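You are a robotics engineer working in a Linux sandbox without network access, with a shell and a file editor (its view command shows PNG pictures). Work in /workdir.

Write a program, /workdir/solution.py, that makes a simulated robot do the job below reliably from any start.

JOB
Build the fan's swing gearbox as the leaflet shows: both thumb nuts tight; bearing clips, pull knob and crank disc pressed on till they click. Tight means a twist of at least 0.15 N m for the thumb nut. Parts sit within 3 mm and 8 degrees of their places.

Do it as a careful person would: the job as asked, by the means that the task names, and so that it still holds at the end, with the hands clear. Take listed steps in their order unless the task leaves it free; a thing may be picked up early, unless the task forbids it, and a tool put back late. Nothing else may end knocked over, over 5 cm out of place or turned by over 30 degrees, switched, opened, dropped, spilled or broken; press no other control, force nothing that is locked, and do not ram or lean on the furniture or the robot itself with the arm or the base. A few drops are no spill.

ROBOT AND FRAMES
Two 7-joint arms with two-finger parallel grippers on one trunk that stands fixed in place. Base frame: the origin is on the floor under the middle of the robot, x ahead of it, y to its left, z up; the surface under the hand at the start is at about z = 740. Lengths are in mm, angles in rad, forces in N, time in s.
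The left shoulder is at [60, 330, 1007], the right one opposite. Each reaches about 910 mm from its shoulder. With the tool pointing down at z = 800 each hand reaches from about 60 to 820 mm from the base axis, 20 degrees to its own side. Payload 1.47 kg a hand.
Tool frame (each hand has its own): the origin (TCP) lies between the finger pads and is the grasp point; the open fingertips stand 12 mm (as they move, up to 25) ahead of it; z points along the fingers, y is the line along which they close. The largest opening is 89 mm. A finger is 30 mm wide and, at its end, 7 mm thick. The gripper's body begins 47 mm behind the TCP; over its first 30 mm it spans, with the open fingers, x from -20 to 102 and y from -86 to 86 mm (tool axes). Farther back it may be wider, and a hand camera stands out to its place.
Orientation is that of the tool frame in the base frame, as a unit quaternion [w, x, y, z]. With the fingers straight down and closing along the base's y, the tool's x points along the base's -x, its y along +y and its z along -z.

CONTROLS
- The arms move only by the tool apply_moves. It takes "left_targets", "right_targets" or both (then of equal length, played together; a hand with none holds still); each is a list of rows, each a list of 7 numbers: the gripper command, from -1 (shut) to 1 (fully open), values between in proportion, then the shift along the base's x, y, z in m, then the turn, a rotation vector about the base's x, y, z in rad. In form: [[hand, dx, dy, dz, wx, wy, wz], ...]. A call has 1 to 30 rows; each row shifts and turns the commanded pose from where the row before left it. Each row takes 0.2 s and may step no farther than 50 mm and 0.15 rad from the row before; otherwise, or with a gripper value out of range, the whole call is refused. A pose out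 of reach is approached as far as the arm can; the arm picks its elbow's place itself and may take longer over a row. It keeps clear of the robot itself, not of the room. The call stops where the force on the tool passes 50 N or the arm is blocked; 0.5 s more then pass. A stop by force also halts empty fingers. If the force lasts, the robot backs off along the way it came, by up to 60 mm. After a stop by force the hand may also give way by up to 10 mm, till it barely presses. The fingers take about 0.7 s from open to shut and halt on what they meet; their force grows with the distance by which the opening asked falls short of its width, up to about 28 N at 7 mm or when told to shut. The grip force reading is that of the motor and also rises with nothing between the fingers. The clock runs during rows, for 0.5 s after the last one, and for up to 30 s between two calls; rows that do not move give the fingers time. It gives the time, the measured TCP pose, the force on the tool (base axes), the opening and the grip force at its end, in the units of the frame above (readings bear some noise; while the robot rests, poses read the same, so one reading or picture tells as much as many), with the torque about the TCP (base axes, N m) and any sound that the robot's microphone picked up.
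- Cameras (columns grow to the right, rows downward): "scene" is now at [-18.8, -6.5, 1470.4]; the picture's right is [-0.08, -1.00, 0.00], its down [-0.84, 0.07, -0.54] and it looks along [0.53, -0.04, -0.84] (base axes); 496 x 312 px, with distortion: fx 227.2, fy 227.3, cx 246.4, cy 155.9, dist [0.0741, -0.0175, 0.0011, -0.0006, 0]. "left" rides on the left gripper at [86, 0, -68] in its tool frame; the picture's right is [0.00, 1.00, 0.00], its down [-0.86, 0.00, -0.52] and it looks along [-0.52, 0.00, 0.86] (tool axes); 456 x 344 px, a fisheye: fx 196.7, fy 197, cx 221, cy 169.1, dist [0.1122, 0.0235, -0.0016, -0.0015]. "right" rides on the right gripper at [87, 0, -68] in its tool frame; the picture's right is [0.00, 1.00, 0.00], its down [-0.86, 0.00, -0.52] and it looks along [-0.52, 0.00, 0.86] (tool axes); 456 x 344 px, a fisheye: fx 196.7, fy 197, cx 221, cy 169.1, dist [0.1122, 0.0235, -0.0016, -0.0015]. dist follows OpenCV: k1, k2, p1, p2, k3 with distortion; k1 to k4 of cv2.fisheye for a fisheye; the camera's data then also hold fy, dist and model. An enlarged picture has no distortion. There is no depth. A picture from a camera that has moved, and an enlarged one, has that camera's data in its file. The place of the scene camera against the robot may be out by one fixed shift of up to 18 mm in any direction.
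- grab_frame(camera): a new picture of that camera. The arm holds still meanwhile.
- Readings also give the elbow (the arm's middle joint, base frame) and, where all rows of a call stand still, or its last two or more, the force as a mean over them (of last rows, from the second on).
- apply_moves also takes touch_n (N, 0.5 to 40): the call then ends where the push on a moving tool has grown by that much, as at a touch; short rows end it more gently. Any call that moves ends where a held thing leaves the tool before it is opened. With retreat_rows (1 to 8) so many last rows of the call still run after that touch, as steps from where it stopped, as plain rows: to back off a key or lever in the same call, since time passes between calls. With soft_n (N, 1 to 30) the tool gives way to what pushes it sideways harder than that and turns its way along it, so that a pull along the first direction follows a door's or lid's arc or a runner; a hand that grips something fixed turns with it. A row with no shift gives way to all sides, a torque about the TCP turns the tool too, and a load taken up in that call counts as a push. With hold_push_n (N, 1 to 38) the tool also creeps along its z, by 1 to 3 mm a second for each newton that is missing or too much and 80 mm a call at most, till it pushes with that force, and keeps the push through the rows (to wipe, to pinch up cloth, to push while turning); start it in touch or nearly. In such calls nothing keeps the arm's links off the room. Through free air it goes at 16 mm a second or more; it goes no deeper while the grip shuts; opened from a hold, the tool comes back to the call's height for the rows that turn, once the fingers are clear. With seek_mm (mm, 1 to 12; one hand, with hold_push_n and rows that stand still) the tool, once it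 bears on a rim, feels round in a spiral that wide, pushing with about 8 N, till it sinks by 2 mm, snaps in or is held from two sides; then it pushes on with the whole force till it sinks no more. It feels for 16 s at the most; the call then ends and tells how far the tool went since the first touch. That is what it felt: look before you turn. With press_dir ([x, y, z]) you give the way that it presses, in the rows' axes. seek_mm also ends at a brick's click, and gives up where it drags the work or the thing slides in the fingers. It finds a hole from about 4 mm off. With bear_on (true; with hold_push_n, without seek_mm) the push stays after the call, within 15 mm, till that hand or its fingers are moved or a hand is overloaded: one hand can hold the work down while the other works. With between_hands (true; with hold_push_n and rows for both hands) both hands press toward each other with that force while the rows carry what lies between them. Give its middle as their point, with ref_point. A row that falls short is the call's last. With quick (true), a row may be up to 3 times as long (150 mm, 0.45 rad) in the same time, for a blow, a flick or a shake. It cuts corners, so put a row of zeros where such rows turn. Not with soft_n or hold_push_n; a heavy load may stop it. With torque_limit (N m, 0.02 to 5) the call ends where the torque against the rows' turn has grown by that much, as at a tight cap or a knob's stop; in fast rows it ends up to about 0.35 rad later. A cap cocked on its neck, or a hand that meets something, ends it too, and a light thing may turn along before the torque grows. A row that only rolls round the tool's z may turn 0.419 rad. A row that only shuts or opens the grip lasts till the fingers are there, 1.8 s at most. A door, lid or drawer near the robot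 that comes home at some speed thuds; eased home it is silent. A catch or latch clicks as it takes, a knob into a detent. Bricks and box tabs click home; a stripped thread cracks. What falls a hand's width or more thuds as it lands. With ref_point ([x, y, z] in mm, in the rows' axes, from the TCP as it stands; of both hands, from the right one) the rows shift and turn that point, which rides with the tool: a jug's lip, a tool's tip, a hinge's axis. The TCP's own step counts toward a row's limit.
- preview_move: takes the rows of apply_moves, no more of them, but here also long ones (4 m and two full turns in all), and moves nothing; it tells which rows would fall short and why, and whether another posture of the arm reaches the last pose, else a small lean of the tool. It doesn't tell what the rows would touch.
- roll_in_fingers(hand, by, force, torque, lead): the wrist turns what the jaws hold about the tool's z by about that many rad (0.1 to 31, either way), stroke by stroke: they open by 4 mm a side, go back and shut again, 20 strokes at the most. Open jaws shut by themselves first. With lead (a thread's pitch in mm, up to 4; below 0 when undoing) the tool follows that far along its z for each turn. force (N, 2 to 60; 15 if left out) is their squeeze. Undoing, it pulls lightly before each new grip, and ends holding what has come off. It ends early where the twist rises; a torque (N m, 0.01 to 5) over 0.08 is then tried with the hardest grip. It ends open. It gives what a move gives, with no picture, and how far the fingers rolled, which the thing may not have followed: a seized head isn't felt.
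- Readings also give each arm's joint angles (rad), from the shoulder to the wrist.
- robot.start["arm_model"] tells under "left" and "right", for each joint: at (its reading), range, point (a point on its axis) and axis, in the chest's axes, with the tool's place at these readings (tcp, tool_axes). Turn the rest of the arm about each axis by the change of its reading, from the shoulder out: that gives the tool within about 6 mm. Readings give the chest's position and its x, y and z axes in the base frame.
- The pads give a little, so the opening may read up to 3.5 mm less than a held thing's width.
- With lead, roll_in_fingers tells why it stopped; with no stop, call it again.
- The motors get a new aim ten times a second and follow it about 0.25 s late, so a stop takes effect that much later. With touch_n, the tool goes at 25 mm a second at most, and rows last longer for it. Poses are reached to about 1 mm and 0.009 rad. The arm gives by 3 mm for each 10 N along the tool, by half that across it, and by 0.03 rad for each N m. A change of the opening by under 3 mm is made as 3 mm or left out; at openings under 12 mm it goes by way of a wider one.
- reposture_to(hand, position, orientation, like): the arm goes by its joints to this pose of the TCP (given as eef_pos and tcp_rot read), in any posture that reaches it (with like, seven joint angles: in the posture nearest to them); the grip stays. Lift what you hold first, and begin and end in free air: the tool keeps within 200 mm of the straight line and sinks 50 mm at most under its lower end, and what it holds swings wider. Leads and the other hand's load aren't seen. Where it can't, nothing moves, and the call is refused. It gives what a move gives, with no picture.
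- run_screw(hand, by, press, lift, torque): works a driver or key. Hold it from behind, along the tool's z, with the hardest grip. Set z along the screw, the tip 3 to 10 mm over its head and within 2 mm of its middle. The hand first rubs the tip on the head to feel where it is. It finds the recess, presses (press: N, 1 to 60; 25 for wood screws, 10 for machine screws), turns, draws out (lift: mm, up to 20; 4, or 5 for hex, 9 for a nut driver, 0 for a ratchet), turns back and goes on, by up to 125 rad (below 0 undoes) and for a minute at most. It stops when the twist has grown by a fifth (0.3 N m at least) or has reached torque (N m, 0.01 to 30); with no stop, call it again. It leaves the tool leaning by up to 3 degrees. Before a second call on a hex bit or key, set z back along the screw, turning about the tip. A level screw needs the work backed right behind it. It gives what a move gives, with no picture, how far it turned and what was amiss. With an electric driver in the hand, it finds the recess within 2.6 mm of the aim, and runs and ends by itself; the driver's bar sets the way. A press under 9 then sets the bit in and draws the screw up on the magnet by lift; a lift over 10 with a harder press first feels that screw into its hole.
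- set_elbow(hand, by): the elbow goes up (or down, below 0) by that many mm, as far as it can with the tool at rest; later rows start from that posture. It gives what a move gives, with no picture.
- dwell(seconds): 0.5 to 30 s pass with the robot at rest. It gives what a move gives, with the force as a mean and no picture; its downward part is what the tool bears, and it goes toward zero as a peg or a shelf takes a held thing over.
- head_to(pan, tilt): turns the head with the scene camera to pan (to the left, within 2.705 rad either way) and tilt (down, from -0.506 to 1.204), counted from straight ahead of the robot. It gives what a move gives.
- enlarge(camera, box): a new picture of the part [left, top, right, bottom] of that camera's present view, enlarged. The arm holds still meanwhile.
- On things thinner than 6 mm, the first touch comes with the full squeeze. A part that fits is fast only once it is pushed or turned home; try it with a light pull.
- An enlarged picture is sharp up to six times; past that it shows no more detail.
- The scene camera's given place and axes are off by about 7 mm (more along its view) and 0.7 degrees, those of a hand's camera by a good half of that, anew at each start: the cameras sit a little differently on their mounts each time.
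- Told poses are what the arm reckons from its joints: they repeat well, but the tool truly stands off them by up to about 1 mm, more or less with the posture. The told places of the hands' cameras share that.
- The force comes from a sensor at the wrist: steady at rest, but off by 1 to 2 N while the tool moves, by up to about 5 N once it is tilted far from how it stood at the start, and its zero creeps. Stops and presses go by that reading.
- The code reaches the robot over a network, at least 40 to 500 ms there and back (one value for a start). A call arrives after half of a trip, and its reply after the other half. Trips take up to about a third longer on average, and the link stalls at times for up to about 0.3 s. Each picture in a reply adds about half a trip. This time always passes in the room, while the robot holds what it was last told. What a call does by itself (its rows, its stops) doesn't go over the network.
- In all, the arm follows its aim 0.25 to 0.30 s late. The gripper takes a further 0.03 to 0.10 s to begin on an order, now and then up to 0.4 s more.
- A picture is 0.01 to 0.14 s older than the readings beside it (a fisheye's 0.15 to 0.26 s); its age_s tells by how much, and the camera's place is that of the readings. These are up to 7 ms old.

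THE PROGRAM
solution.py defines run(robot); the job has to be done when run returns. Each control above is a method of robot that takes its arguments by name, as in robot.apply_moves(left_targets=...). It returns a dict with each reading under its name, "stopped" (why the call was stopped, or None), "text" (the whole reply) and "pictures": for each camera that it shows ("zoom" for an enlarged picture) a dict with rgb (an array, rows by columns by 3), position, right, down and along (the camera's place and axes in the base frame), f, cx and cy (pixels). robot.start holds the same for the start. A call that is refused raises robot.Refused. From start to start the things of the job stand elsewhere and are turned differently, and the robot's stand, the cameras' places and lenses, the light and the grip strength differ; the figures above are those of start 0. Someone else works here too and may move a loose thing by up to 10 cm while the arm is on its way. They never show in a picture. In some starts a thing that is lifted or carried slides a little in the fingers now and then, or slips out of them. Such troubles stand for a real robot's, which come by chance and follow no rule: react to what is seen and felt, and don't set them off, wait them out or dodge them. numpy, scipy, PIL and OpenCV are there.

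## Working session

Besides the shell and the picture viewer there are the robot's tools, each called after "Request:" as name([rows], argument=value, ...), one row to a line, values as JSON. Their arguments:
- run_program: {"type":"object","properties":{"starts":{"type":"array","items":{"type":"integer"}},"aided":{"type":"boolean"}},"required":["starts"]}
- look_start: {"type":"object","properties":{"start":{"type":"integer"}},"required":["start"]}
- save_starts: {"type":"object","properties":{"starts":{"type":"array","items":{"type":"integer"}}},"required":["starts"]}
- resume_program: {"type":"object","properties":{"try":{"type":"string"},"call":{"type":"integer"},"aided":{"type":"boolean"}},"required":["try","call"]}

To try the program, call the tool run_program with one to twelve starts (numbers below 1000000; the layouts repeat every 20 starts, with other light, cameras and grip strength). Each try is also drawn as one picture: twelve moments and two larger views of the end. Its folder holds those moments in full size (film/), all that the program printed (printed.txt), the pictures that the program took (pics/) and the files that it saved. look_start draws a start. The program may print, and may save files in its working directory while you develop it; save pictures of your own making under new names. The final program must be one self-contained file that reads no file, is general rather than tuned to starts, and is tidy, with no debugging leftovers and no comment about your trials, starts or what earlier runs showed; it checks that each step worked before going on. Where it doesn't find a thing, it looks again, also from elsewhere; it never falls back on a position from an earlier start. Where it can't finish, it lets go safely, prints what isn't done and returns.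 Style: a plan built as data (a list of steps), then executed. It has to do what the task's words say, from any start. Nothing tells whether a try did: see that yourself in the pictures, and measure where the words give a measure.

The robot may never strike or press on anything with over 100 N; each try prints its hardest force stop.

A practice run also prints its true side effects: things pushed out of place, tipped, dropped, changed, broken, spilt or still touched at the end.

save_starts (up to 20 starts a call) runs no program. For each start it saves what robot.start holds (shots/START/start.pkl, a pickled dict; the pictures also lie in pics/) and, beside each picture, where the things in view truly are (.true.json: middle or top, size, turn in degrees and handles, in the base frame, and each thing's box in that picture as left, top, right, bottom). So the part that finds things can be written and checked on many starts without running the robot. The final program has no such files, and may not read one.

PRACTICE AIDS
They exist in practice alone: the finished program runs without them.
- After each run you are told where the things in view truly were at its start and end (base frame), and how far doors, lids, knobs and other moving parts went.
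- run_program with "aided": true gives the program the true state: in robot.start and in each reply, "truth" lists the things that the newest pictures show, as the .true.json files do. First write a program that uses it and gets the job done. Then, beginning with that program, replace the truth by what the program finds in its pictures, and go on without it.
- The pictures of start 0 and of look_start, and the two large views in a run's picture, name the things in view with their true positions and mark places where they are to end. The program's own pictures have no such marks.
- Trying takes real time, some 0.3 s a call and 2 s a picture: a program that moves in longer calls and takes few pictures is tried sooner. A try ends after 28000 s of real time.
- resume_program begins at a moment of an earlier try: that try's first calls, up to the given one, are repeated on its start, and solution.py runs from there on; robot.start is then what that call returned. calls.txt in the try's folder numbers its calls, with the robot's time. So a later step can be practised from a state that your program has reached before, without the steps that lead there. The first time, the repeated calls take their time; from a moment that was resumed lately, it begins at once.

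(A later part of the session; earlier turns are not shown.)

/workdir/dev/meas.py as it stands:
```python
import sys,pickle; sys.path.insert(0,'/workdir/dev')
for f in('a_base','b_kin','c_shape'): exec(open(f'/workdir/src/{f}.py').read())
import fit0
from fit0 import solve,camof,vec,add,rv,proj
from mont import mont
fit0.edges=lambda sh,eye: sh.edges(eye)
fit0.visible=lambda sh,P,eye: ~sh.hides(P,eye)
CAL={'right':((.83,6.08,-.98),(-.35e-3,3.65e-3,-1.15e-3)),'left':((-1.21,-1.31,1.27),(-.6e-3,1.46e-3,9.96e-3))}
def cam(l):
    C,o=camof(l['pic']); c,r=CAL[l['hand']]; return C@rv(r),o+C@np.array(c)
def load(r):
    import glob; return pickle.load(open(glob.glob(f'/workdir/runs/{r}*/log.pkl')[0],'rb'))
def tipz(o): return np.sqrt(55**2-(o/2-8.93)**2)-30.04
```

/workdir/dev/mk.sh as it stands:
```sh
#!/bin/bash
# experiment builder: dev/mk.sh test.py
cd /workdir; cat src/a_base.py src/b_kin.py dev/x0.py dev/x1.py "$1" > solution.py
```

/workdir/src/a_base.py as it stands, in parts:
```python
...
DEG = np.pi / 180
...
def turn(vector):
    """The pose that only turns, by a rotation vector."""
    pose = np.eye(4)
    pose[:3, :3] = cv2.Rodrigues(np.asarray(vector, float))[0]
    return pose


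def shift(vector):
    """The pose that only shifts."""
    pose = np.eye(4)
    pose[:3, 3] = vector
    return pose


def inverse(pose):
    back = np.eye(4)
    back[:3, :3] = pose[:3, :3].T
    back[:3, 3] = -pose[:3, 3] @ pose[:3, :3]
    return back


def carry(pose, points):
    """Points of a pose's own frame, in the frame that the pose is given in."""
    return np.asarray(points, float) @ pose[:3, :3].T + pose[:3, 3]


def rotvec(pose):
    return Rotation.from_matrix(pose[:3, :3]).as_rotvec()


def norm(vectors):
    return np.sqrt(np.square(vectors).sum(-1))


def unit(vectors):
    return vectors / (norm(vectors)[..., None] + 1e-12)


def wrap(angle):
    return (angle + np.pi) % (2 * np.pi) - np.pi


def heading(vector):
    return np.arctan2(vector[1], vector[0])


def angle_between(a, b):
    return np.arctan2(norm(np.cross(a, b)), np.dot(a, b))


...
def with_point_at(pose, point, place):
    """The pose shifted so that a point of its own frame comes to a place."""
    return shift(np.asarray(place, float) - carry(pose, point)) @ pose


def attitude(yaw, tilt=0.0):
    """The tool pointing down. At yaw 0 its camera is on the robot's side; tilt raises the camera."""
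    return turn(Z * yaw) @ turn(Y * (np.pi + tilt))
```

View /workdir/pics/m.png

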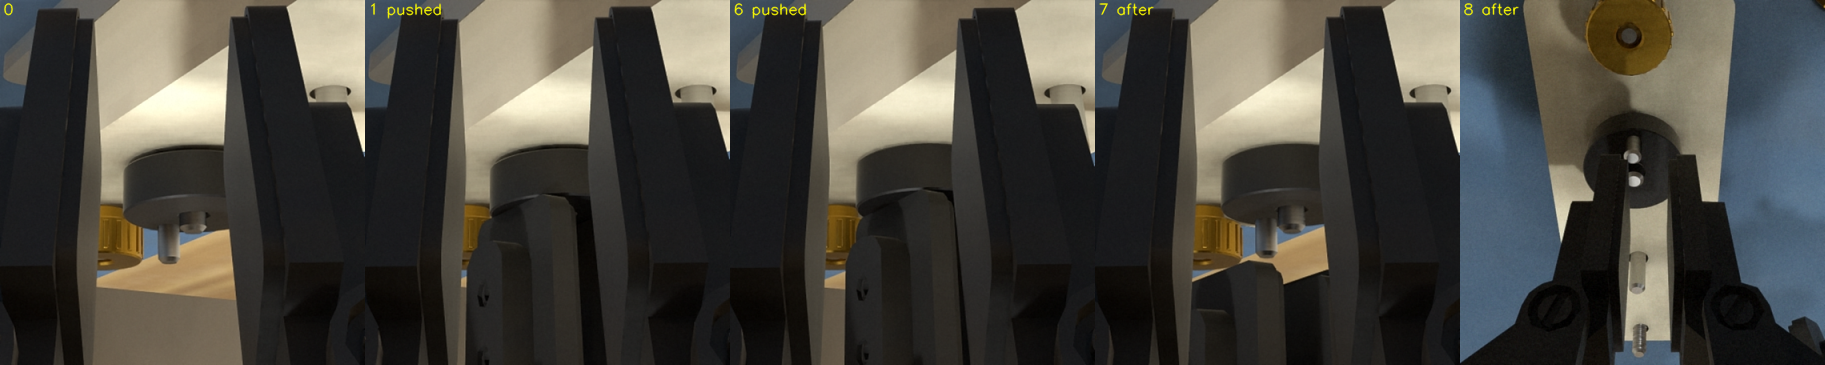

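```bash
cd /workdir
cp src/b_kin.py dev/b_kin_old.py; sed -i 's#src/b_kin.py#dev/b_kin_old.py#' dev/mk.sh; sed -i "s#('a_base','b_kin','c_shape')#('a_base','c_shape')#" dev/meas.py
cat > src/b_kin.py <<'EOF'
# ---------------------------------------------------------------- the arms' reach
# Written for the right arm; the left one is its mirror image.

SHOULDER = np.array([60.0, -330.0, 1007.0])
UPPER_ARM = np.array([52.5, 0.0, 293.0])
FOREARM = np.array([-77.5, 0.0, 342.5])
WRIST_TO_TOOL = np.array([-76.0, 0.0, 247.0])
MIRROR = {"right": np.eye(4), "left": np.diag([1.0, -1.0, 1.0, 1.0])}


def about(axis, angles):
    """One rotation matrix for each angle, about axis 1 (y) or 2 (z)."""
    a, b = (axis + 1) % 3, (axis + 2) % 3
    out = np.zeros((len(angles), 3, 3))
    out[:, axis, axis] = 1
    out[:, a, a] = out[:, b, b] = np.cos(angles)
    out[:, b, a] = np.sin(angles)
    out[:, a, b] = -np.sin(angles)
    return out


def posture(side, pose):
    """The strain of the easiest posture for a tool pose (inf out of reach), and its last joint's angle."""
    pose = MIRROR[side] @ pose @ MIRROR[side]
    q7 = np.tile(np.linspace(-2.9, 2.9, 150), 2)
    flipped = np.arange(300) >= 150
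    hand = pose[:3, :3] @ about(2, np.pi - q7)
    reach = pose[:3, 3] - hand @ WRIST_TO_TOOL - SHOULDER
    a, b = norm(UPPER_ARM), norm(FOREARM)
    bend = (norm(reach) ** 2 - a * a - b * b) / (2 * a * b)
    q4 = np.arccos(np.clip(bend, -1, 1)) + angle_between(UPPER_ARM, FOREARM)
    back4 = -(about(1, -q4) @ UPPER_ARM + FOREARM)
    back6 = -np.einsum("nij,ni->nj", hand, reach)
    sine = -back6[:, 1] / back4[:, 0]
    q5 = np.arcsin(np.clip(sine, -1, 1))
    q5 = wrap(np.where(flipped, np.pi - q5, q5))
    q6 = wrap(np.arctan2(np.cos(q5) * back4[:, 0], back4[:, 2]) - np.arctan2(back6[:, 0], back6[:, 2]))
    elbow = hand @ about(1, -q6) @ about(2, -q5) @ about(1, -q4) @ UPPER_ARM
    outward = unit(np.cross(reach, Z))
    swivel = np.arctan2((elbow * outward).sum(1), (elbow * np.cross(outward, unit(reach))).sum(1))
    slack = np.c_[q4 - 0.55, 3.159 - q4, q6 + 1.658, 3.054 - np.abs(q7)]
    strain = 2 * swivel ** 2 + 0.15 * q5 ** 2 + 8 * np.square(np.maximum(0.45 - slack, 0)).sum(1)
    valid = ((np.abs(bend) < 1) & (np.abs(sine) < 1) & (slack.min(1) > 0.08)
             & (np.abs(swivel) < 0.8) & (np.abs(q5) < 2.0))
    strain = np.where(valid, strain, np.inf)
    return strain.min(), q7[strain.argmin()] * MIRROR[side][1, 1]


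EOF
cat > src/f_hand.py <<'EOF'
# ---------------------------------------------------------------- one arm and its hand

FULL_OPENING = 88.8


def yaw_of(pose):
    return heading(np.cross(pose[:3, 1], Z))


def line(start, end, stride, sweep=None):
    """Poses from start (left out) to end, in a straight line; sweep is the turn about the vertical."""
    if sweep is None:
        sweep = wrap(yaw_of(end) - yaw_of(start))
    lean = rotvec(inverse(start) @ turn(-Z * sweep) @ end)
    way = end[:3, 3] - start[:3, 3]
    count = 1 + int(max(norm(way) / stride, (abs(sweep) + norm(lean)) / 0.145))
    return [with_point_at(turn(Z * sweep * s) @ start @ turn(lean * s), 0 * X, start[:3, 3] + way * s)
            for s in np.arange(1, count + 1) / count]


class Hand:
    """Moves one hand and keeps its latest readings."""

    def __init__(self, robot, side):
        self.robot = robot
        self.side = side
        self.shoulder = carry(MIRROR[side], SHOULDER)
        self.sounds = []
        self.note(robot.start)
        self.aim = self.pose
        self.grip = self.opening

    def note(self, reply):
        def reading(name):
            return np.array(reply[f"{self.side}_{name}"], float)
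        self.pose = shift(reading("eef_pos")) @ turn(Rotation.from_quat(np.roll(reading("tcp_rot"), -1)).as_rotvec())
        self.opening = float(reading("opening"))
        self.force = reading("ft_force")
        self.torque = reading("ft_torque")
        self.joints = reading("joint angles")
        self.sounds += [row for row in reply["text"].splitlines() if row.startswith("heard")]
        return reply

    def follow(self, path, **options):
        """Moves through the poses, one row each. Returns why it was stopped, or None."""
        for first in range(0, len(path), 30):
            poses = [self.aim] + path[first:first + 30]
            grip = np.clip(2 * self.grip / FULL_OPENING - 1, -1, 1)
            rows = [np.r_[grip, (b[:3, 3] - a[:3, 3]) / 1000, rotvec(b @ inverse(a))].tolist()
                    for a, b in zip(poses, poses[1:])]
            reply = self.note(self.robot.apply_moves(**{f"{self.side}_targets": rows}, **options))
            self.aim = poses[-1]
            if reply["stopped"]:
                self.aim = self.pose
                return reply["stopped"]
        return None

    def sweep_to(self, goal):
        """The turn about the vertical that leads to the goal without winding up the wrist."""
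        swing_round = wrap(heading(goal[:3, 3] - self.shoulder) - heading(self.pose[:3, 3] - self.shoulder))
        likely = swing_round + self.joints[6] - posture(self.side, goal)[1]
        return likely + wrap(yaw_of(goal) - yaw_of(self.aim) - likely)
EOF
cat > dev/e6.py <<'EOF'
OUT=open('out.txt','w')
def say(*a): print(*a,file=OUT,flush=True)
np.set_printoptions(precision=2,suppress=True,linewidth=200)
def run(robot):
    H={s:Hand(robot,s) for s in ('left','right')}
    rng=np.random.default_rng(int(robot.start['left_eef_pos'][0]*10))
    for s,h in H.items():
        g=shift(carry(MIRROR[s],[400,-520,1000]))@attitude(MIRROR[s][1,1]*1.2); h.park=g
        h.follow(line(h.aim,g,40,h.sweep_to(g))); say('park',h.joints,posture(s,g))
    for s,h in H.items():
        n=0
        while n<16:
            p=[rng.uniform(230,600),rng.uniform(-420,150)*MIRROR[s][1,1],880]; yaw=rng.uniform(-np.pi,np.pi); t=rng.choice([0,0,-30,62,45])
            g=shift(p)@attitude(yaw,t*DEG); st,q7=posture(s,g)
            if st>1.5 or carry(g,[[0,0,-285],[108,0,-80]])[:,0].max()>640: continue
            n+=1; sw=h.sweep_to(g); r=h.follow(line(h.aim,g,35,sw))
            say(s[0],np.round(p),'yaw %.0f t %d strain %.2f q7 %.2f sw %.1f'%(yaw/DEG,t,st,q7,sw),h.joints,'err',h.pose[:3,3]-p,np.round(rotvec(h.pose@inverse(g))*1000),r)
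            if norm(h.pose[:3,3]-p)>3: h.aim=h.pose; continue
            if t<=0:
                E=[]
                for k in range(5):
                    e=h.pose[:3,3]-g[:3,3]; g=shift(-Z*3)@g
                    h.follow(line(h.aim,shift(-Z*3-e*(0<k<4)*.7)@h.aim,2)); E.append(h.pose[:2,3]-g[:2,3])
                say('     descents',*E)
        h.follow(line(h.aim,shift(Z*40)@h.aim,40)); h.follow(line(h.aim,h.park,40,h.sweep_to(h.park)))
EOF
cat src/a_base.py src/b_kin.py src/f_hand.py dev/e6.py > solution.py
```

```text
(no output)
```

Request:
run_program(starts=[19,7], aided=true)

```text
start 19: the program ran to its end; ended at 164 s after 99 calls; force stops 0; side effects: none; picture: runs/018_start19/film.png
truly, at the start (base frame, mm): steel worm middle [507.0, 22.0, 753.0], turned 110.0 degrees; long steel axle middle [712.0, 259.0, 775.0], turned -90.0 degrees; long steel axle middle [712.0, 215.0, 775.0], turned -90.0 degrees; white worm wheel middle [499.0, 350.0, 756.0], turned -164.0 degrees; yellow double gear middle [452.0, 116.0, 760.0], turned 65.0 degrees; gear spacer middle [582.0, 193.0, 756.0], turned 173.0 degrees; large red gear middle [502.0, -145.0, 757.0], turned -90.0 degrees; clutch sleeve middle [453.0, -327.0, 752.0], turned -115.0 degrees; gear cover middle [765.0, -69.0, 761.0], turned -100.0 degrees; bearing clip middle [646.0, 338.0, 752.0], turned -116.0 degrees; bearing clip middle [510.0, -37.0, 752.0], turned -49.0 degrees; thumb nut middle [413.0, -23.0, 746.0], turned 104.0 degrees; thumb nut middle [414.0, -208.0, 746.0], turned 7.0 degrees; pull knob middle [549.0, -234.0, 758.0], turned 0.0 degrees; crank disc middle [637.0, -154.0, 757.0], turned -44.0 degrees; blue work board middle [602.0, 0.0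, 750.0], turned -90.0 degrees
truly, at the end (base frame, mm): steel worm middle [507.0, 22.0, 753.0], turned 110.0 degrees; white worm wheel middle [499.0, 350.0, 756.0], turned -164.0 degrees; yellow double gear middle [452.0, 116.0, 760.0], turned 65.0 degrees; large red gear middle [502.0, -145.0, 757.0], turned -90.0 degrees; clutch sleeve middle [453.0, -327.0, 752.0], turned -115.0 degrees; gear cover middle [765.0, -69.0, 761.0], turned -100.0 degrees; bearing clip middle [510.0, -37.0, 752.0], turned -49.0 degrees; thumb nut middle [413.0, -23.0, 746.0], turned 104.0 degrees; thumb nut middle [414.0, -208.0, 746.0], turned 7.0 degrees; pull knob middle [549.0, -234.0, 758.0], turned 0.0 degrees; crank disc middle [637.0, -154.0, 757.0], turned -44.0 degrees; purple plug middle [693.0, 491.0, 746.0], turned 90.0 degrees; red plug middle [693.0, 533.0, 746.0], turned 90.0 degrees; white plug middle [693.0, 575.0, 746.0], turned 90.0 degrees

start 7: the program ran to its end; ended at 163 s after 84 calls; force stops 0; side effects: none; picture: runs/018_start7/film.png
truly, at the start (base frame, mm): steel worm middle [714.0, -4.0, 753.0], turned -176.0 degrees; long steel axle middle [712.0, 309.0, 775.0], turned -90.0 degrees; long steel axle middle [712.0, 265.0, 775.0], turned -90.0 degrees; white worm wheel middle [413.0, 43.0, 753.0], turned -164.0 degrees; yellow double gear middle [431.0, 227.0, 760.0], turned 103.0 degrees; gear spacer middle [701.0, 176.0, 756.0], turned 54.0 degrees; large red gear middle [502.0, -95.0, 757.0], turned -90.0 degrees; gear cover middle [626.0, -263.0, 761.0], turned 77.0 degrees; bearing clip middle [501.0, 148.0, 752.0], turned -117.0 degrees; bearing clip middle [498.0, 66.0, 752.0], turned -61.0 degrees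; thumb nut middle [473.0, -234.0, 754.0], turned 118.0 degrees; thumb nut middle [759.0, -87.0, 754.0], turned -34.0 degrees; pull knob middle [424.0, -166.0, 758.0], turned -146.0 degrees; crank disc middle [538.0, -337.0, 757.0], turned -53.0 degrees; blue work board middle [602.0, 50.0, 750.0], turned -90.0 degrees; gear case middle [637.0, 50.0, 774.0], turned -90.0 degrees
truly, at the end (base frame, mm): steel worm middle [714.0, -4.0, 753.0], turned -176.0 degrees; long steel axle middle [712.0, 265.0, 775.0], turned -90.0 degrees; white worm wheel middle [413.0, 43.0, 753.0], turned -164.0 degrees; yellow double gear middle [431.0, 227.0, 760.0], turned 103.0 degrees; gear spacer middle [701.0, 176.0, 756.0], turned 54.0 degrees; large red gear middle [502.0, -95.0, 757.0], turned -90.0 degrees; gear cover middle [626.0, -263.0, 761.0], turned 77.0 degrees; bearing clip middle [501.0, 148.0, 752.0], turned -117.0 degrees; bearing clip middle [498.0, 66.0, 752.0], turned -61.0 degrees; thumb nut middle [473.0, -234.0, 754.0], turned 118.0 degrees; thumb nut middle [759.0, -87.0, 754.0], turned -34.0 degrees; pull knob middle [424.0, -166.0, 758.0], turned -146.0 degrees; crank disc middle [538.0, -337.0, 757.0], turned -53.0 degrees; blue work board middle [602.0, 50.0, 750.0], turned -90.0 degrees; gear case middle [637.0, 50.0, 774.0], turned -90.0 degrees
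```

```bash
cd /workdir; for d in $(ls -d runs/* | tail -2); do cat $d/out.txt | tr -s ' ' | cut -c1-200; done
```

```text
park [ 2.1 -1.93 -0.44 2.08 -1.31 2.71 -3.06] (np.float64(0.00047502841230241834), np.float64(-1.420805369127517))
park [-0.04 -0.31 -0.42 2.23 -0.13 1.2 1.55] (np.float64(0.00047502841230241834), np.float64(1.420805369127517))
l [276. 150. 880.] yaw 162 t 0 strain 0.08 q7 -0.37 sw -2.3 [ 2.1 -1.93 -0.44 2.09 -1.31 2.71 -3.07] err [124.35 295.18 141.4 ] [ -3. -2. 2557.] None
l [570. 37. 880.] yaw 178 t 45 strain 0.35 q7 -1.89 sw -2.3 [ 2.1 -1.93 -0.44 2.09 -1.31 2.71 -3.07] err [-169.99 408.11 141.5 ] [-870. 440. 2133.] None
l [532. -31. 880.] yaw 54 t 0 strain 0.00 q7 1.54 sw -4.4 [ 2.1 -1.93 -0.44 2.09 -1.31 2.71 -3.07] err [-131.85 476.33 141.5 ] [ 3. -1. -1841.] None
l [470. 265. 880.] yaw 38 t 45 strain 0.04 q7 2.63 sw -4.7 [ 2.1 -1.93 -0.44 2.09 -1.31 2.71 -3.07] err [-70.01 180.09 141.5 ] [ -105. -862. -1472.] None
l [273. -39. 880.] yaw -15 t -30 strain 0.10 q7 1.62 sw -5.6 [ 2.1 -1.93 -0.44 2.09 -1.31 2.71 -3.07] err [126.87 483.91 141.5 ] [ 294. 443. -631.] None
l [392. 131. 880.] yaw 149 t 45 strain 0.98 q7 -0.64 sw -2.8 [ 2.1 -1.93 -0.44 2.09 -1.31 2.71 -3.07] err [ 7.98 314.17 141.5 ] [-820. 719. 2586.] None
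l [232. 89. 880.] yaw 154 t -30 strain 0.01 q7 -0.29 sw -2.7 [ 2.1 -1.93 -0.44 2.09 -1.31 2.71 -3.07] err [168.44 356.06 141.5 ] [ 555. -452. 2610.] None
l [245. 351. 880.] yaw -96 t 0 strain 0.99 q7 -1.34 sw -0.8 [ 2.11 -1.94 -0.43 2.09 -1.31 2.72 -3.06] err [154.07 92.69 140.5 ] [ -2. -4. 770.] None
l [464. 223. 880.] yaw 130 t 0 strain 0.00 q7 0.60 sw -3.1 [ 2.11 -1.94 -0.43 2.09 -1.31 2.72 -3.06] err [-64.42 220.79 140.5 ] [ -7. -0. 3103.] None
l [251. 269. 880.] yaw -5 t 0 strain 1.10 q7 2.71 sw -5.5 [ 2.11 -1.94 -0.43 2.09 -1.31 2.72 -3.06] err [148.36 175.07 140.5 ] [ 2. -4. -817.] None
l [475. 149. 880.] yaw 104 t 62 strain 0.35 q7 2.47 sw -3.6 [ 2.11 -1.94 -0.43 2.09 -1.31 2.72 -3.06] err [-75.8 294.57 140.5 ] [ 642. -1315. -2376.] None
l [377. 176. 880.] yaw 79 t -30 strain 0.04 q7 0.80 sw -4.0 [ 2.11 -1.94 -0.43 2.09 -1.31 2.72 -3.06] err [ 21.97 268.09 140.5 ] [ -146. 635. -2228.] None
l [569. 261. 880.] yaw -133 t 62 strain 0.37 q7 -2.39 sw -1.4 [ 2.11 -1.94 -0.43 2.09 -1.31 2.72 -3.06] err [-170.08 183.04 140.5 ] [-1171. 54. 1262.] None
l [483. 29. 880.] yaw 85 t 0 strain 0.00 q7 1.03 sw -3.9 [ 2.11 -1.94 -0.43 2.09 -1.31 2.72 -3.06] err [-83.55 414.96 140.5 ] [ 5. -2. -2390.] None
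l [ 410. -141. 880.] yaw 168 t 0 strain 0.00 q7 -0.72 sw -2.4 [ 2.11 -1.94 -0.43 2.09 -1.31 2.72 -3.06] err [-10.48 584.81 140.5 ] [ -5. -2. 2441.] None
l [259. -7. 880.] yaw -59 t -30 strain 0.32 q7 2.63 sw -6.4 [ 2.11 -1.94 -0.43 2.09 -1.31 2.72 -3.06] err [140.45 451.32 140.5 ] [432. 291. 116.] None
r [ 343. -120. 880.] yaw -45 t 0 strain 0.00 q7 -1.73 sw 4.3 [ 1.25 -0.32 -0.61 2.58 -0.24 0.85 -1.52] err [1.16 0.87 0.4 ] [-2. 1. -2.] None
 descents [0.86 0.67] [ 0.96 -0.33] [-0.44 0.97] [ 0.76 -0.33] [ 0.86 -0.63]
r [328. 111. 880.] yaw -157 t 0 strain 0.00 q7 0.60 sw -1.9 [ 1.43 0.28 -0.43 1.98 0.15 0.92 0.52] err [ 1.11 1.08 -0.4 ] [-2. 2. -5.] None
 descents [1.21 0.98] [ 0.01 -0.52] [0.11 0.78] [ 0.11 -0.32] [ 0.31 -0.22]
r [ 343. -265. 880.] yaw 148 t 62 strain 0.66 q7 0.02 sw -1.0 [ 1.09 -0.53 -0.18 3.06 -1.4 1.2 2.48] err [0.3 0.93 0.8 ] [ 6. -1. 2.] None
r [249. 123. 880.] yaw -112 t 0 strain 0.00 q7 -0.02 sw 1.7 [ 2.07 0.29 -0.94 2.08 0.3 0.92 -0.23] err [0.7 1.09 0.4 ] [-4. 2. -2.] None
 descents [0.6 0.39] [0.5 0.29] [-0.8 0.39] [0.3 0.39] [0.1 0.39]
r [550. 40. 880.] yaw 130 t 0 strain 0.00 q7 1.54 sw -2.1 [ 1.37 0.88 -1.08 1.46 0.79 1.28 1.08] err [ 0.62 1.1 -0.1 ] [3. 5. 1.] None
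 descents [0.72 1. ] [ 0.82 -0.1 ] [-0.18 0.5 ] [-0.28 -0.3 ] [-0.18 -0.2 ]
r [498. 47. 880.] yaw 169 t -30 strain 0.02 q7 0.72 sw 0.7 [ 0.98 0.92 -0.75 1.12 0.83 1.78 0.48] err [0.42 1.05 0.7 ] [-3. -1. -5.] None
 descents [0.52 0.95] [0.72 1.05] [-0.18 -0.15] [-0.08 -0.15] [ 0.12 -0.15]
r [ 241. -186. 880.] yaw -28 t -30 strain 0.84 q7 -1.15 sw 2.8 [ 1.69 -0.95 -0.54 2.97 -0.95 1.38 -0.91] err [1.06 1.1 0.8 ] [ 1. -4. 3.] None
 descents [0.16 1.1 ] [0.66 0. ] [ 0.76 -0.2 ] [-0.04 0.3 ] [-0.34 -0.3 ]
r [388. 67. 880.] yaw -158 t 45 strain 0.40 q7 2.04 sw -2.3 [ 1.33 0.08 -0.43 2.38 -1.62 0.34 2.05] err [ 0.04 -0.5 0.8 ] [ 3. 1. -2.] None
r [ 545. -363. 880.] yaw -56 t 0 strain 0.00 q7 -2.24 sw 1.8 [ 1.8 -1.01 -1.55 2.03 -1.05 1.35 -1.54] err [-1.14 0.15 0.5 ] [0. 0. 2.] None
 descents [-0.54 -0.45] [-0.44 0.05] [ 0.96 -0.35] [0.06 0.35] [-0.04 0.15]
r [285. -45. 880.] yaw -67 t 62 strain 0.24 q7 -2.51 sw -0.2 [ 1.79 -1.48 -1.73 2.74 -0.74 0.65 -1.12] err [ 0.18 -0.7 0.5 ] [-3. 1. -1.] None
r [ 291. -252. 880.] yaw -131 t 0 strain 0.34 q7 -0.53 sw -1.1 [ 1.03 -0.94 -0.73 2.88 -0.63 1.15 -0.01] err [-0.33 -1.19 0.4 ] [2. 1. 0.] None
 descents [-0.53 -0.99] [-0.03 -0.29] [ 0.47 -0.19] [-0.93 -0.49] [-0.33 -0.19]
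r [ 375. -172. 880.] yaw -138 t 0 strain 0.00 q7 -0.25 sw -0.1 [ 1.4 -0.43 -0.92 2.57 -0.44 0.9 0.09] err [ 0.14 -0.58 0.7 ] [-4. 0. -3.] None
 descents [-0.16 -0.58] [ 0.24 -0.78] [-0.56 0.22] [-0.26 0.12] [-0.16 0.32]
r [308. 62. 880.] yaw -68 t 62 strain 0.33 q7 -2.47 sw 1.2 [ 2.29 -1.31 -1.76 2.54 -0.64 0.31 -1.05] err [-0.28 -0.27 -0.4 ] [-2. 2. 0.] None
r [ 284. -292. 880.] yaw -53 t 62 strain 0.16 q7 -2.67 sw 0.3 [ 1.25 -1.45 -1.61 2.45 -0.45 1.59 -1.71] err [-0.94 -0.05 -0.5 ] [ 3. -1. -4.] None
r [ 565. -419. 880.] yaw 50 t 0 strain 0.00 q7 2.08 sw -4.5 [-0.02 0.24 -0.16 2. 0.05 0.9 2.06] err [-0.74 1.32 -0.5 ] [ 4. 2. -4.] None
 descents [-0.64 1.92] [-0.24 0.22] [-0.04 0.22] [-0.34 0.32] [-0.44 0.42]
r [587. 79. 880.] yaw -22 t 0 strain 0.00 q7 -2.12 sw 5.0 [ 0.29 0.89 0.66 1.12 -0.52 1.29 -1.86] err [-0.35 3.3 -1.2 ] [-1. 4. -0.] None
park [ 2.15 -2.01 -0.47 2.14 -1.38 2.71 -3.06] (np.float64(0.00047502841230241834), np.float64(-1.420805369127517))
park [-0.01 -0.33 -0.44 2.25 -0.15 1.2 1.57] (np.float64(0.00047502841230241834), np.float64(1.420805369127517))
l [272. -22. 880.] yaw -2 t -30 strain 0.09 q7 1.42 sw -5.1 [ 2.14 -2. -0.47 2.14 -1.38 2.71 -3.06] err [138.41 449.14 117.4 ] [ 248. 476. -847.] None
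l [393. -86. 880.] yaw 85 t 0 strain 0.00 q7 0.76 sw -3.9 [ 2.14 -2. -0.47 2.14 -1.38 2.71 -3.07] err [ 17.83 511.68 117.3 ] [ 4. -4. -2412.] None
l [234. 64. 880.] yaw -81 t 45 strain 0.29 q7 -2.71 sw -0.5 [ 3.07 -1.12 -1.58 1.98 -0.79 2.09 -2.62] err [3.26 5.33 1.1 ] [2. 1. 8.] None
l [560. 261. 880.] yaw 85 t -30 strain 0.05 q7 1.03 sw -3.4 [ 2.99 -1.93 -1.05 2.32 -1.45 2.72 -3.06] err [-260.93 -154.74 1.7 ] [ -404. -1372. 2410.] None
l [371. 79. 880.] yaw 99 t 0 strain 0.00 q7 0.72 sw -2.5 [ 2.99 -1.93 -1.05 2.32 -1.45 2.72 -3.06] err [-71.48 26.35 1.5 ] [-112. -685. 2427.] None
l [296. 294. 880.] yaw 162 t 0 strain 0.39 q7 0.18 sw -1.4 [ 2.99 -1.93 -1.05 2.32 -1.45 2.72 -3.06] err [ 3.76 -188.66 1.5 ] [ 218. -532. 1365.] None
l [304. 401. 880.] yaw -19 t -30 strain 1.13 q7 2.32 sw -4.6 [ 2.99 -1.93 -1.05 2.32 -1.45 2.72 -3.06] err [ -4.58 -295.7 1.5 ] [ 1100. 435. -1541.] None
l [439. -46. 880.] yaw -140 t -30 strain 0.04 q7 -1.03 sw -0.4 [ 2.99 -1.93 -1.05 2.32 -1.45 2.72 -3.06] err [-139.33 151.31 1.5 ] [ 825. -666. 356.] None
l [520. 269. 880.] yaw -120 t 62 strain 0.23 q7 -2.43 sw -0.0 [ 2.99 -1.93 -1.05 2.32 -1.45 2.72 -3.06] err [-220.52 -163.7 1.5 ] [-483. 266. 35.] None
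l [278. -1. 880.] yaw -154 t 45 strain 0.11 q7 -2.32 sw -0.6 [ 2.99 -1.93 -1.05 2.32 -1.45 2.72 -3.06] err [ 21.42 106.85 1.5 ] [-180. 187. 629.] None
l [452. 64. 880.] yaw -155 t -30 strain 0.02 q7 -0.68 sw -0.6 [ 2.99 -1.93 -1.05 2.32 -1.45 2.72 -3.06] err [-153.06 42.05 1.5 ] [ 743. -771. 581.] None
l [590. -5. 880.] yaw -41 t 0 strain 0.53 q7 -2.78 sw 1.3 [ 2.99 -1.93 -1.05 2.32 -1.45 2.72 -3.06] err [-290.43 111.07 1.5 ] [ 561. 109. -1314.] None
l [360. 45. 880.] yaw -81 t 0 strain 0.00 q7 -2.47 sw 0.6 [ 2.59 -1.69 -1.19 2.24 -1.42 1.94 -2.85] err [0.05 0.2 0.1 ] [2. 9. 4.] None
 descents [-0.05 -0. ] [0.15 0.1 ] [-0.05 0.2 ] [ 0.15 -0. ] [ 0.05 -0. ]
l [438. 211. 880.] yaw -113 t 0 strain 0.00 q7 -1.50 sw -0.6 [ 2.59 -2.02 -1.05 2.3 -1.59 2.25 -3.06] err [ -60.4 -124.4 -11. ] [ -1. 4. 425.] None
l [468. -27. 880.] yaw -131 t 62 strain 0.14 q7 -2.36 sw -0.7 [ 2.6 -2.01 -1.05 2.29 -1.59 2.25 -3.06] err [-88.95 112.33 -12. ] [-1024. 380. 674.] None
l [587. 40. 880.] yaw -117 t 0 strain 0.00 q7 -1.62 sw -0.5 [ 2.61 -2.01 -1.04 2.29 -1.59 2.25 -3.06] err [-208.93 45.25 -10.7 ] [ 12. 3. 488.] None
r [ 473. -118. 880.] yaw 49 t 0 strain 0.05 q7 2.63 sw -0.3 [ 0.33 0.09 0.14 2.2 -0.02 0.85 2.77] err [-1.57 0.92 -0.7 ] [-4. 0. 1.] None
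 descents [-1.77 1.12] [-0.67 -0.18] [-0.67 -0.08] [-0.47 0.22] [0.03 0.22]
r [329. 85. 880.] yaw -125 t 62 strain 0.02 q7 -0.02 sw 3.2 [ 0.65 0. 0.37 2.53 -3.03 0.47 3.07] err [-3.7 1.01 -0.2 ] [-3. 2. 2.] None
r [ 421. -249. 880.] yaw 39 t -30 strain 0.31 q7 1.89 sw 2.9 [ 2.35 0.07 -2.54 2.49 -2.22 -0.55 -1.63] err [2.08 0.79 0.6 ] [-1. 6. -4.] None
 descents [1.78 0.99] [ 0.78 -0.41] [-0.12 -0.31] [-0.32 0.19] [0.28 0.09]
r [ 405. -101. 880.] yaw -3 t 45 strain 0.10 q7 -2.67 sw -0.7 [ 0.29 0.97 0.25 1.13 -3.06 -1.65 0.46] err [ 2.33 -14.04 -1.3 ] [ 0. -130. 67.] None
r [ 346. -384. 880.] yaw -55 t 0 strain 0.04 q7 -2.36 sw -1.0 [ 0.83 0.07 -1.06 2.27 -3.06 -0.84 0.69] err [-0.21 0.89 -0.4 ] [ 4. 3. -5.] None
 descents [0.09 0.69] [-0.71 0.09] [0.19 0.09] [ 0.49 -0.01] [-0.41 -0.11]
r [ 577. -178. 880.] yaw 81 t -30 strain 0.07 q7 1.38 sw 2.4 [ 0.13 0.74 -0.18 1.35 -2.41 -1.09 -1.78] err [ 0.28 2.18 -0.2 ] [-1. 2. 2.] None
 descents [0.38 1.98] [-0.42 0.38] [-0.22 0.58] [-0.12 -0.52] [ 0.08 -0.52]
r [304. 3. 880.] yaw 158 t 62 strain 0.17 q7 2.51 sw -4.9 [ 1.09 0.78 0.51 1.96 1.87 -1.55 -0.36] err [-2.77 2.58 -1.5 ] [-5. -0. -1.] None
r [379. -97. 880.] yaw 177 t -30 strain 0.01 q7 0.45 sw 0.3 [-0.02 0.91 0.88 1.43 2.86 -1.44 -2.24] err [-0.34 0.08 0.1 ] [ 7. -2. -3.] None
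 descents [-0.04 -0.02] [ 0.06 -0.12] [-0.14 -0.42] [-0.04 0.08] [0.16 0.18]
r [289. 90. 880.] yaw -164 t 0 strain 0.00 q7 0.80 sw 0.3 [ 0.44 0.77 0.87 1.49 2.63 -1.21 -1.98] err [ 17.36 -36.68 -2.7 ] [-26. 99. -68.] None
r [570. 96. 880.] yaw 43 t 0 strain 0.99 q7 2.86 sw -2.6 [ 0.44 0.77 0.86 1.47 2.64 -1.21 -1.95] err [-258.07 -42.44 -2.8 ] [ 124. 57. 2555.] None
r [ 422. -375. 880.] yaw 93 t 0 strain 0.00 q7 1.38 sw -1.7 [-0.52 0.28 0.47 1.99 2.99 -0.91 -1.6 ] err [-0.21 -0.36 0.2 ] [3. 0. 1.] None
 descents [-0.21 -0.26] [-0.01 -0.36] [-0.11 0.74] [-0.11 -0.26] [ 0.09 -0.36]
r [ 425. -275. 880.] yaw -46 t 0 strain 0.00 q7 -2.20 sw 3.9 [-0.94 1.39 1.8 2.17 1.85 -1.65 -3.06] err [ -3.08 -28.68 -5.8 ] [ -2. -4. -1153.] None
r [520. 79. 880.] yaw 30 t 0 strain 0.36 q7 -2.74 sw 2.5 [-0.93 1.38 1.8 2.18 1.84 -1.65 -3.06] err [ -97.91 -378.97 -5.9 ] [ 11. -11. -2478.] None
r [ 266. -331. 880.] yaw -109 t 0 strain 0.74 q7 -1.23 sw 0.0 [-1.35 1.3 2.06 2.74 2.12 -1.5 -2.94] err [-0.84 -1.01 -0.5 ] [-0. -3. -2.] None
 descents [ 0.16 -0.51] [-0.64 -0.41] [-0.14 0.39] [-0.14 -0.01] [ 0.16 -0.11]
r [293. -21. 880.] yaw 159 t 45 strain 0.13 q7 2.28 sw -1.6 [-1.1 -0.56 2.42 2.03 2.61 -0.89 -1.01] err [ 0.37 -0.45 -0.2 ] [ 2. -2. 4.] None
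r [276. -67. 880.] yaw -5 t 0 strain 0.00 q7 -2.16 sw 3.4 [-0.26 1.62 1.96 2.31 1.78 -1.65 -3.06] err [ 3.51 14.71 -0.4 ] [ 146. 206. -1063.] None
```

```bash
cd /workdir && sed -i 's/return strain.min(), q7\[strain.argmin()\] \* MIRROR\[side\]\[1, 1\]/return strain.min(), q7[strain.argmin()]/' src/b_kin.py && sed -i 's/likely = swing_round + self.joints\[6\] - posture(self.side, goal)\[1\]/likely = swing_round + MIRROR[self.side][1, 1] * (self.joints[6] - posture(self.side, goal)[1])/' src/f_hand.py && cat > dev/e6.py <<'EOF'
OUT=open('out.txt','w')
def say(*a): print(*a,file=OUT,flush=True)
np.set_printoptions(precision=2,suppress=True,linewidth=200)
def run(robot):
    H={s:Hand(robot,s) for s in ('left','right')}
    rng=np.random.default_rng(int(robot.start['left_eef_pos'][0]*10))
    for s,h in H.items():
        g=shift(carry(MIRROR[s],[400,-520,1000]))@attitude(MIRROR[s][1,1]*1.2); h.park=g
        h.follow(line(h.aim,g,40,h.sweep_to(g))); say('park',h.joints,posture(s,g))
    for s,h in H.items():
        n=0
        while n<12:
            p=[rng.uniform(230,600),rng.uniform(-420,150)*MIRROR[s][1,1],860]; yaw=rng.uniform(-np.pi,np.pi); t=rng.choice([-30,62,62,62])
            g=shift(p)@attitude(yaw,t*DEG); st,q7=posture(s,g); v=shift(p)@attitude(yaw); sv,qv=posture(s,v)
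            if max(st,sv)>1.5 or abs(q7-qv)>1.9 or carry(g,[[0,0,-285],[108,0,-80]])[:,0].max()>740: continue
            n+=1; h.follow(line(h.aim,v,35,h.sweep_to(v))); j0=h.joints
            r=h.note(robot.set_elbow(hand=s,by=200)); j1=h.joints; e1=norm(h.pose[:3,3]-p)
            h.follow(line(h.aim,g,35)); j2=h.joints; e2=norm(h.pose[:3,3]-p),norm(rotvec(h.pose@inverse(g)))*1000
            h.follow(line(h.aim,v,35))
            say(s[0],np.round(p),'yaw %.0f t %d strain %.2f qv %.2f q7 %.2f'%(yaw/DEG,t,st,qv,q7),j0[4:],j1[4:],'%.1f'%e1,j2,np.round(e2),h.joints[4:],'%.1f'%norm(h.pose[:3,3]-p))
        g=shift([520,0,860])@attitude(MIRROR[s][1,1]*np.pi/2); h.follow(line(h.aim,g,35,h.sweep_to(g)))
        E=[h.pose[:3,3]-g[:3,3]]
        for k in range(2): h.follow([h.aim]*3); E.append(h.pose[:3,3]-g[:3,3])
        say('wait',*E)
        if s=='right':
          rad=unit((g[:3,3]-h.shoulder)*[1,1,0]); tan=np.cross(Z,rad); M=np.array([rad,tan,Z])
          for d in M:
            E=[]
            for k in [1]*6+[-1]*8+[1]*2:
                h.follow([shift(d*.25*k)@h.aim]); E.append('%.2f:%s'%((h.aim[:3,3]-g[:3,3])@d,np.round(M@(h.pose[:3,3]-g[:3,3]),1)))
            say('steps',*E)
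        h.follow(line(h.aim,shift(Z*40)@h.aim,40)); h.follow(line(h.aim,h.park,40,h.sweep_to(h.park)))
EOF
cat src/a_base.py src/b_kin.py src/f_hand.py dev/e6.py > solution.py
```

```text
(no output)
```

Request:
run_program(starts=[19], aided=true)

```text
start 19: the program ran to its end; ended at 285 s after 158 calls; force stops 0; side effects: none; picture: runs/019_start19/film.png
truly, at the start (base frame, mm): steel worm middle [507.0, 22.0, 753.0], turned 110.0 degrees; long steel axle middle [712.0, 259.0, 775.0], turned -90.0 degrees; long steel axle middle [712.0, 215.0, 775.0], turned -90.0 degrees; white worm wheel middle [499.0, 350.0, 756.0], turned -164.0 degrees; yellow double gear middle [452.0, 116.0, 760.0], turned 65.0 degrees; gear spacer middle [582.0, 193.0, 756.0], turned 173.0 degrees; large red gear middle [502.0, -145.0, 757.0], turned -90.0 degrees; clutch sleeve middle [453.0, -327.0, 752.0], turned -115.0 degrees; gear cover middle [765.0, -69.0, 761.0], turned -100.0 degrees; bearing clip middle [646.0, 338.0, 752.0], turned -116.0 degrees; bearing clip middle [510.0, -37.0, 752.0], turned -49.0 degrees; thumb nut middle [413.0, -23.0, 746.0], turned 104.0 degrees; thumb nut middle [414.0, -208.0, 746.0], turned 7.0 degrees; pull knob middle [549.0, -234.0, 758.0], turned 0.0 degrees; crank disc middle [637.0, -154.0, 757.0], turned -44.0 degrees; blue work board middle [602.0, 0.0, 750.0], turned -90.0 degrees
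truly, at the end (base frame, mm): steel worm middle [507.0, 22.0, 753.0], turned 110.0 degrees; white worm wheel middle [499.0, 350.0, 756.0], turned -164.0 degrees; yellow double gear middle [452.0, 116.0, 760.0], turned 65.0 degrees; large red gear middle [502.0, -145.0, 757.0], turned -90.0 degrees; clutch sleeve middle [453.0, -327.0, 752.0], turned -115.0 degrees; gear cover middle [765.0, -69.0, 761.0], turned -100.0 degrees; bearing clip middle [510.0, -37.0, 752.0], turned -49.0 degrees; thumb nut middle [413.0, -23.0, 746.0], turned 104.0 degrees; thumb nut middle [414.0, -208.0, 746.0], turned 7.0 degrees; pull knob middle [549.0, -234.0, 758.0], turned 0.0 degrees; crank disc middle [637.0, -154.0, 757.0], turned -44.0 degrees; red plug middle [693.0, 533.0, 746.0], turned 90.0 degrees; purple plug middle [693.0, 491.0, 746.0], turned 90.0 degrees; white plug middle [693.0, 575.0, 746.0], turned 90.0 degrees
```

```bash
cd /workdir; for d in $(ls -d runs/* | tail -1); do cat $d/out.txt | tr -s ' ' | cut -c1-500; done
```

```text
park [-0.51 -0.28 0. 2.24 0. 1.19 1.43] (np.float64(0.00047502841230241834), np.float64(1.420805369127517))
park [-0.04 -0.32 -0.42 2.24 -0.13 1.2 1.56] (np.float64(0.00047502841230241834), np.float64(1.420805369127517))
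l [527. 16. 860.] yaw 52 t 62 strain 0.13 qv -1.65 q7 -2.36 [-0.23 0.94 -1.49] [-0.23 0.94 -1.49] 1.7 [-0.26 0.92 0.71 1.51 0.47 1.32 -2.11] [2. 4.] [-0.23 0.94 -1.49] 0.9
l [276. 150. 860.] yaw 162 t -30 strain 0.00 qv 0.37 q7 0.21 [0.3 0.83 0.15] [0.15 0.81 0.27] 2.7 [ 0.43 -0.05 0.16 2.42 0.15 1.28 0.19] [2. 2.] [0.15 0.81 0.26] 2.3
l [570. 37. 860.] yaw 178 t 62 strain 0.15 qv 0.49 q7 -0.33 [-0.11 0.97 0.55] [-0.11 0.97 0.55] 2.0 [ 1.09 0.38 -0.47 2.16 -2.12 0.51 2.65] [2. 7.] [-0.06 0.98 0.52] 3.2
l [532. -31. 860.] yaw 54 t 62 strain 0.14 qv -1.54 q7 -2.28 [-0.33 1.02 -1.36] [-0.22 1. -1.42] 2.8 [-0.17 0.95 0.71 1.45 0.49 1.25 -2.07] [2. 7.] [-0.22 1. -1.42] 2.2
l [248. 265. 860.] yaw -0 t 62 strain 0.47 qv -2.67 q7 -2.74 [ 0.12 1.02 -2.9 ] [ 0.11 1.02 -2.9 ] 2.7 [ 0.18 0.23 -0.02 2.3 0.14 1.68 -3.06] [3. 5.] [ 0.05 1.01 -2.85] 2.8
l [470. 265. 860.] yaw 38 t 62 strain 0.08 qv -2.32 q7 -2.67 [ 0. 0.76 -2.33] [ 0. 0.76 -2.33] 3.0 [-0.17 0.71 0.05 1.54 0.46 1.86 -2.71] [3. 5.] [ 0. 0.76 -2.33] 2.9
l [273. -39. 860.] yaw -15 t 62 strain 0.08 qv -2.36 q7 -2.67 [-0.02 0.77 -2.34] [-0.02 0.77 -2.35] 2.0 [ 0.43 0.81 0.46 1.49 0.27 1.81 -2.54] [4. 6.] [-0.02 0.77 -2.34] 2.5
l [392. 131. 860.] yaw 149 t 62 strain 1.16 qv -0.02 q7 -0.02 [ 0.06 0.75 -0.05] [ 0.06 0.75 -0.05] 1.6 [ 1.07 0.45 -0.55 3.04 -0.08 -1.38 0.23] [2. 4.] [ 0.12 0.76 -0.09] 1.4
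l [464. 223. 860.] yaw 130 t -30 strain 0.01 qv -0.60 q7 -0.37 [ 0.01 0.77 -0.63] [ 0.01 0.77 -0.62] 1.8 [-0.13 0.38 0.58 1.92 -0.41 1.41 -0.23] [2. 3.] [ 0. 0.76 -0.62] 1.7
l [251. 269. 860.] yaw -5 t 62 strain 0.54 qv -2.71 q7 -2.74 [ 0.06 1.01 -2.98] [ 0.06 1.01 -2.98] 1.9 [ 2.07 -0.85 -1.82 2.27 -0.33 1.78 -2.46] [2. 2.] [-0.8 1.32 -2.29] 1.9
l [475. 149. 860.] yaw 104 t 62 strain 0.41 qv -0.91 q7 0.33 [ 0.29 0.82 -1.13] [ 0.16 0.8 -1.04] 1.3 [ 0.88 0.21 -0.88 2.49 1.61 1.16 -2.55] [2. 6.] [ 0.13 0.79 -1.01] 1.6
l [377. 176. 860.] yaw 79 t 62 strain 0.17 qv -1.30 q7 -2.59 [-0.29 0.77 -1.1 ] [-0.12 0.75 -1.23] 2.1 [ 0.96 0.23 -1.09 2.5 1.17 1.46 -2.7 ] [ 3. 10.] [-0.12 0.75 -1.23] 1.7
wait [ 1.5 0.6 -0.1] [1.4 0.8 0.1] [1.4 0.8 0.1]
r [ 569. -261. 860.] yaw -133 t 62 strain 0.27 qv -0.68 q7 0.33 [ 0.08 0.85 -0.73] [ 0.08 0.85 -0.73] 3.1 [-0.08 0.2 -0.03 2.4 1.87 0.83 -2.54] [3. 4.] [ 0.06 0.85 -0.72] 3.0
r [483. -29. 860.] yaw 85 t -30 strain 0.10 qv 2.28 q7 1.54 [0.14 0.86 2.19] [0.14 0.86 2.19] 3.0 [ 0.69 0.19 -0.18 2.23 0.9 0.59 1.45] [3. 1.] [0.12 0.86 2.2 ] 2.9
r [410. 141. 860.] yaw 168 t -30 strain 0.03 qv 1.15 q7 0.84 [-0.01 0.97 1.15] [-0.01 0.96 1.15] 3.3 [0.67 0.76 0.15 1.29 0.33 1.4 0.9 ] [4. 3.] [-0.01 0.96 1.15] 3.9
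r [259. 7. 860.] yaw -59 t 62 strain 0.26 qv -1.07 q7 -2.59 [ 0.04 0.75 -1.1 ] [ 0.04 0.75 -1.1 ] 2.2 [ 0.66 0.07 -0.12 2.57 1.32 1.15 -2.58] [3. 3.] [ 0.04 0.76 -1.1 ] 2.2
r [ 343. -120. 860.] yaw -45 t 62 strain 0.10 qv -1.73 q7 -2.63 [-0.01 0.75 -1.71] [-0.01 0.75 -1.71] 2.0 [ 0.48 0.32 -0.36 2.22 0.85 1.56 -2.72] [3. 4.] [-0.01 0.75 -1.71] 2.4
r [328. 111. 860.] yaw -157 t -30 strain 0.01 qv 0.60 q7 0.45 [-0.07 0.86 0.67] [-0.06 0.85 0.66] 2.4 [0.79 0.65 0.16 1.45 0.16 1.51 0.48] [2. 6.] [-0.05 0.86 0.65] 2.3
r [ 343. -265. 860.] yaw 148 t 62 strain 0.64 qv 0.80 q7 0.14 [-0.15 0.79 0.89] [-0.15 0.79 0.9 ] 2.4 [ 0.3 -0.48 0.61 3.05 -1.3 0.84 2.53] [3. 5.] [-0.29 0.82 1.01] 2.5
r [249. 123. 860.] yaw -112 t -30 strain 0.00 qv -0.02 q7 -0.02 [ 0.06 0.83 -0.07] [ 0.06 0.83 -0.06] 2.6 [ 1.29 0.63 -0.16 1.46 0.07 1.58 -0.07] [3. 3.] [ 0.05 0.83 -0.05] 2.3
r [550. 40. 860.] yaw 130 t 62 strain 0.15 qv 1.54 q7 2.24 [0.39 1.07 1.29] [0.27 1.04 1.36] 3.1 [ 1.49 1.03 -0.79 1.39 -0.42 1.21 1.99] [3. 4.] [0.26 1.04 1.36] 3.7
r [498. 47. 860.] yaw 169 t 62 strain 0.35 qv 0.91 q7 2.39 [0.14 0.95 0.81] [0.14 0.95 0.81] 3.0 [ 1.88 0.72 -1.04 2.11 -1.1 0.46 2.25] [3. 4.] [0.14 0.96 0.81] 3.0
r [ 241. -186. 860.] yaw -28 t 62 strain 0.17 qv -1.97 q7 -2.67 [-0.27 0.92 -1.79] [-0.09 0.9 -1.92] 3.7 [ 0.89 0.2 -0.77 2.43 0.6 1.62 -2.93] [4. 3.] [-0.12 0.9 -1.9 ] 4.4
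r [388. 67. 860.] yaw -158 t 62 strain 0.15 qv 0.49 q7 -0.18 [-0.06 0.85 0.55] [-0.06 0.85 0.55] 4.0 [ 1.11 0.16 -0.07 2.44 -2.15 0.69 2.64] [4. 9.] [-0.02 0.86 0.51] 3.9
wait [ 3.7 0.7 -0.3] [3.4 1. 0. ] [3.4 1. 0. ]
steps 0.25:[ 3.3 -1.2 0. ] 0.50:[ 3.3 -1.2 0. ] 0.75:[ 4.2 -1.8 -0.2] 1.00:[ 4.2 -1.7 -0.2] 1.25:[ 4.2 -1.7 -0.2] 1.50:[ 4.2 -1.7 -0.2] 1.25:[ 4.1 -1.6 -0.2] 1.00:[ 4.1 -1.6 -0.2] 0.75:[ 4.2 -1.7 -0.2] 0.50:[ 4.2 -1.7 -0.2] 0.25:[ 3.1 -1.1 -0.1] 0.00:[ 3.2 -1.2 -0.2] -0.25:[ 3.2 -1.2 -0.2] -0.50:[ 3.2 -1.2 -0.2] -0.25:[ 3.2 -1.2 -0.2] 0.00:[ 3.2 -1.2 -0.1]
steps 0.25:[ 3.2 -1.2 -0.1] 0.50:[ 3.2 -1.2 -0.2] 0.75:[ 3.7 -0.1 0. ] 1.00:[ 3.7 -0.1 -0.1] 1.25:[ 3.7 -0.1 0. ] 1.50:[ 3.7 -0.1 0. ] 1.25:[ 3.7 -0.1 0. ] 1.00:[ 3.7 -0.1 0. ] 0.75:[ 3.7 -0.1 0. ] 0.50:[ 3.7 -0.1 0. ] 0.25:[ 3.2 -1.2 0. ] -0.00:[ 3.3 -1.1 0. ] -0.25:[ 3.3 -1.1 0. ] -0.50:[ 3.3 -1.1 0. ] -0.25:[ 3.3 -1.1 0. ] -0.00:[ 3.3 -1.1 0. ]
steps 0.25:[ 3.3 -1.1 0. ] 0.50:[ 3.3 -1.1 0. ] 0.75:[ 3.4 -1.4 1.1] 1.00:[ 3.4 -1.3 1. ] 1.25:[ 3.4 -1.3 1. ] 1.50:[ 3.4 -1.3 1. ] 1.25:[ 3.4 -1.3 1. ] 1.00:[ 3.4 -1.3 1. ] 0.75:[ 3.4 -1.3 1. ] 0.50:[ 3.4 -1.3 1. ] 0.25:[ 3.3 -1.1 -0.2] 0.00:[ 3.3 -1.1 -0.1] -0.25:[ 3.3 -1.1 -0.1] -0.50:[ 3.3 -1.1 -0.1] -0.25:[ 3.3 -1.1 -0.1] 0.00:[ 3.3 -1.1 -0.1]
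```

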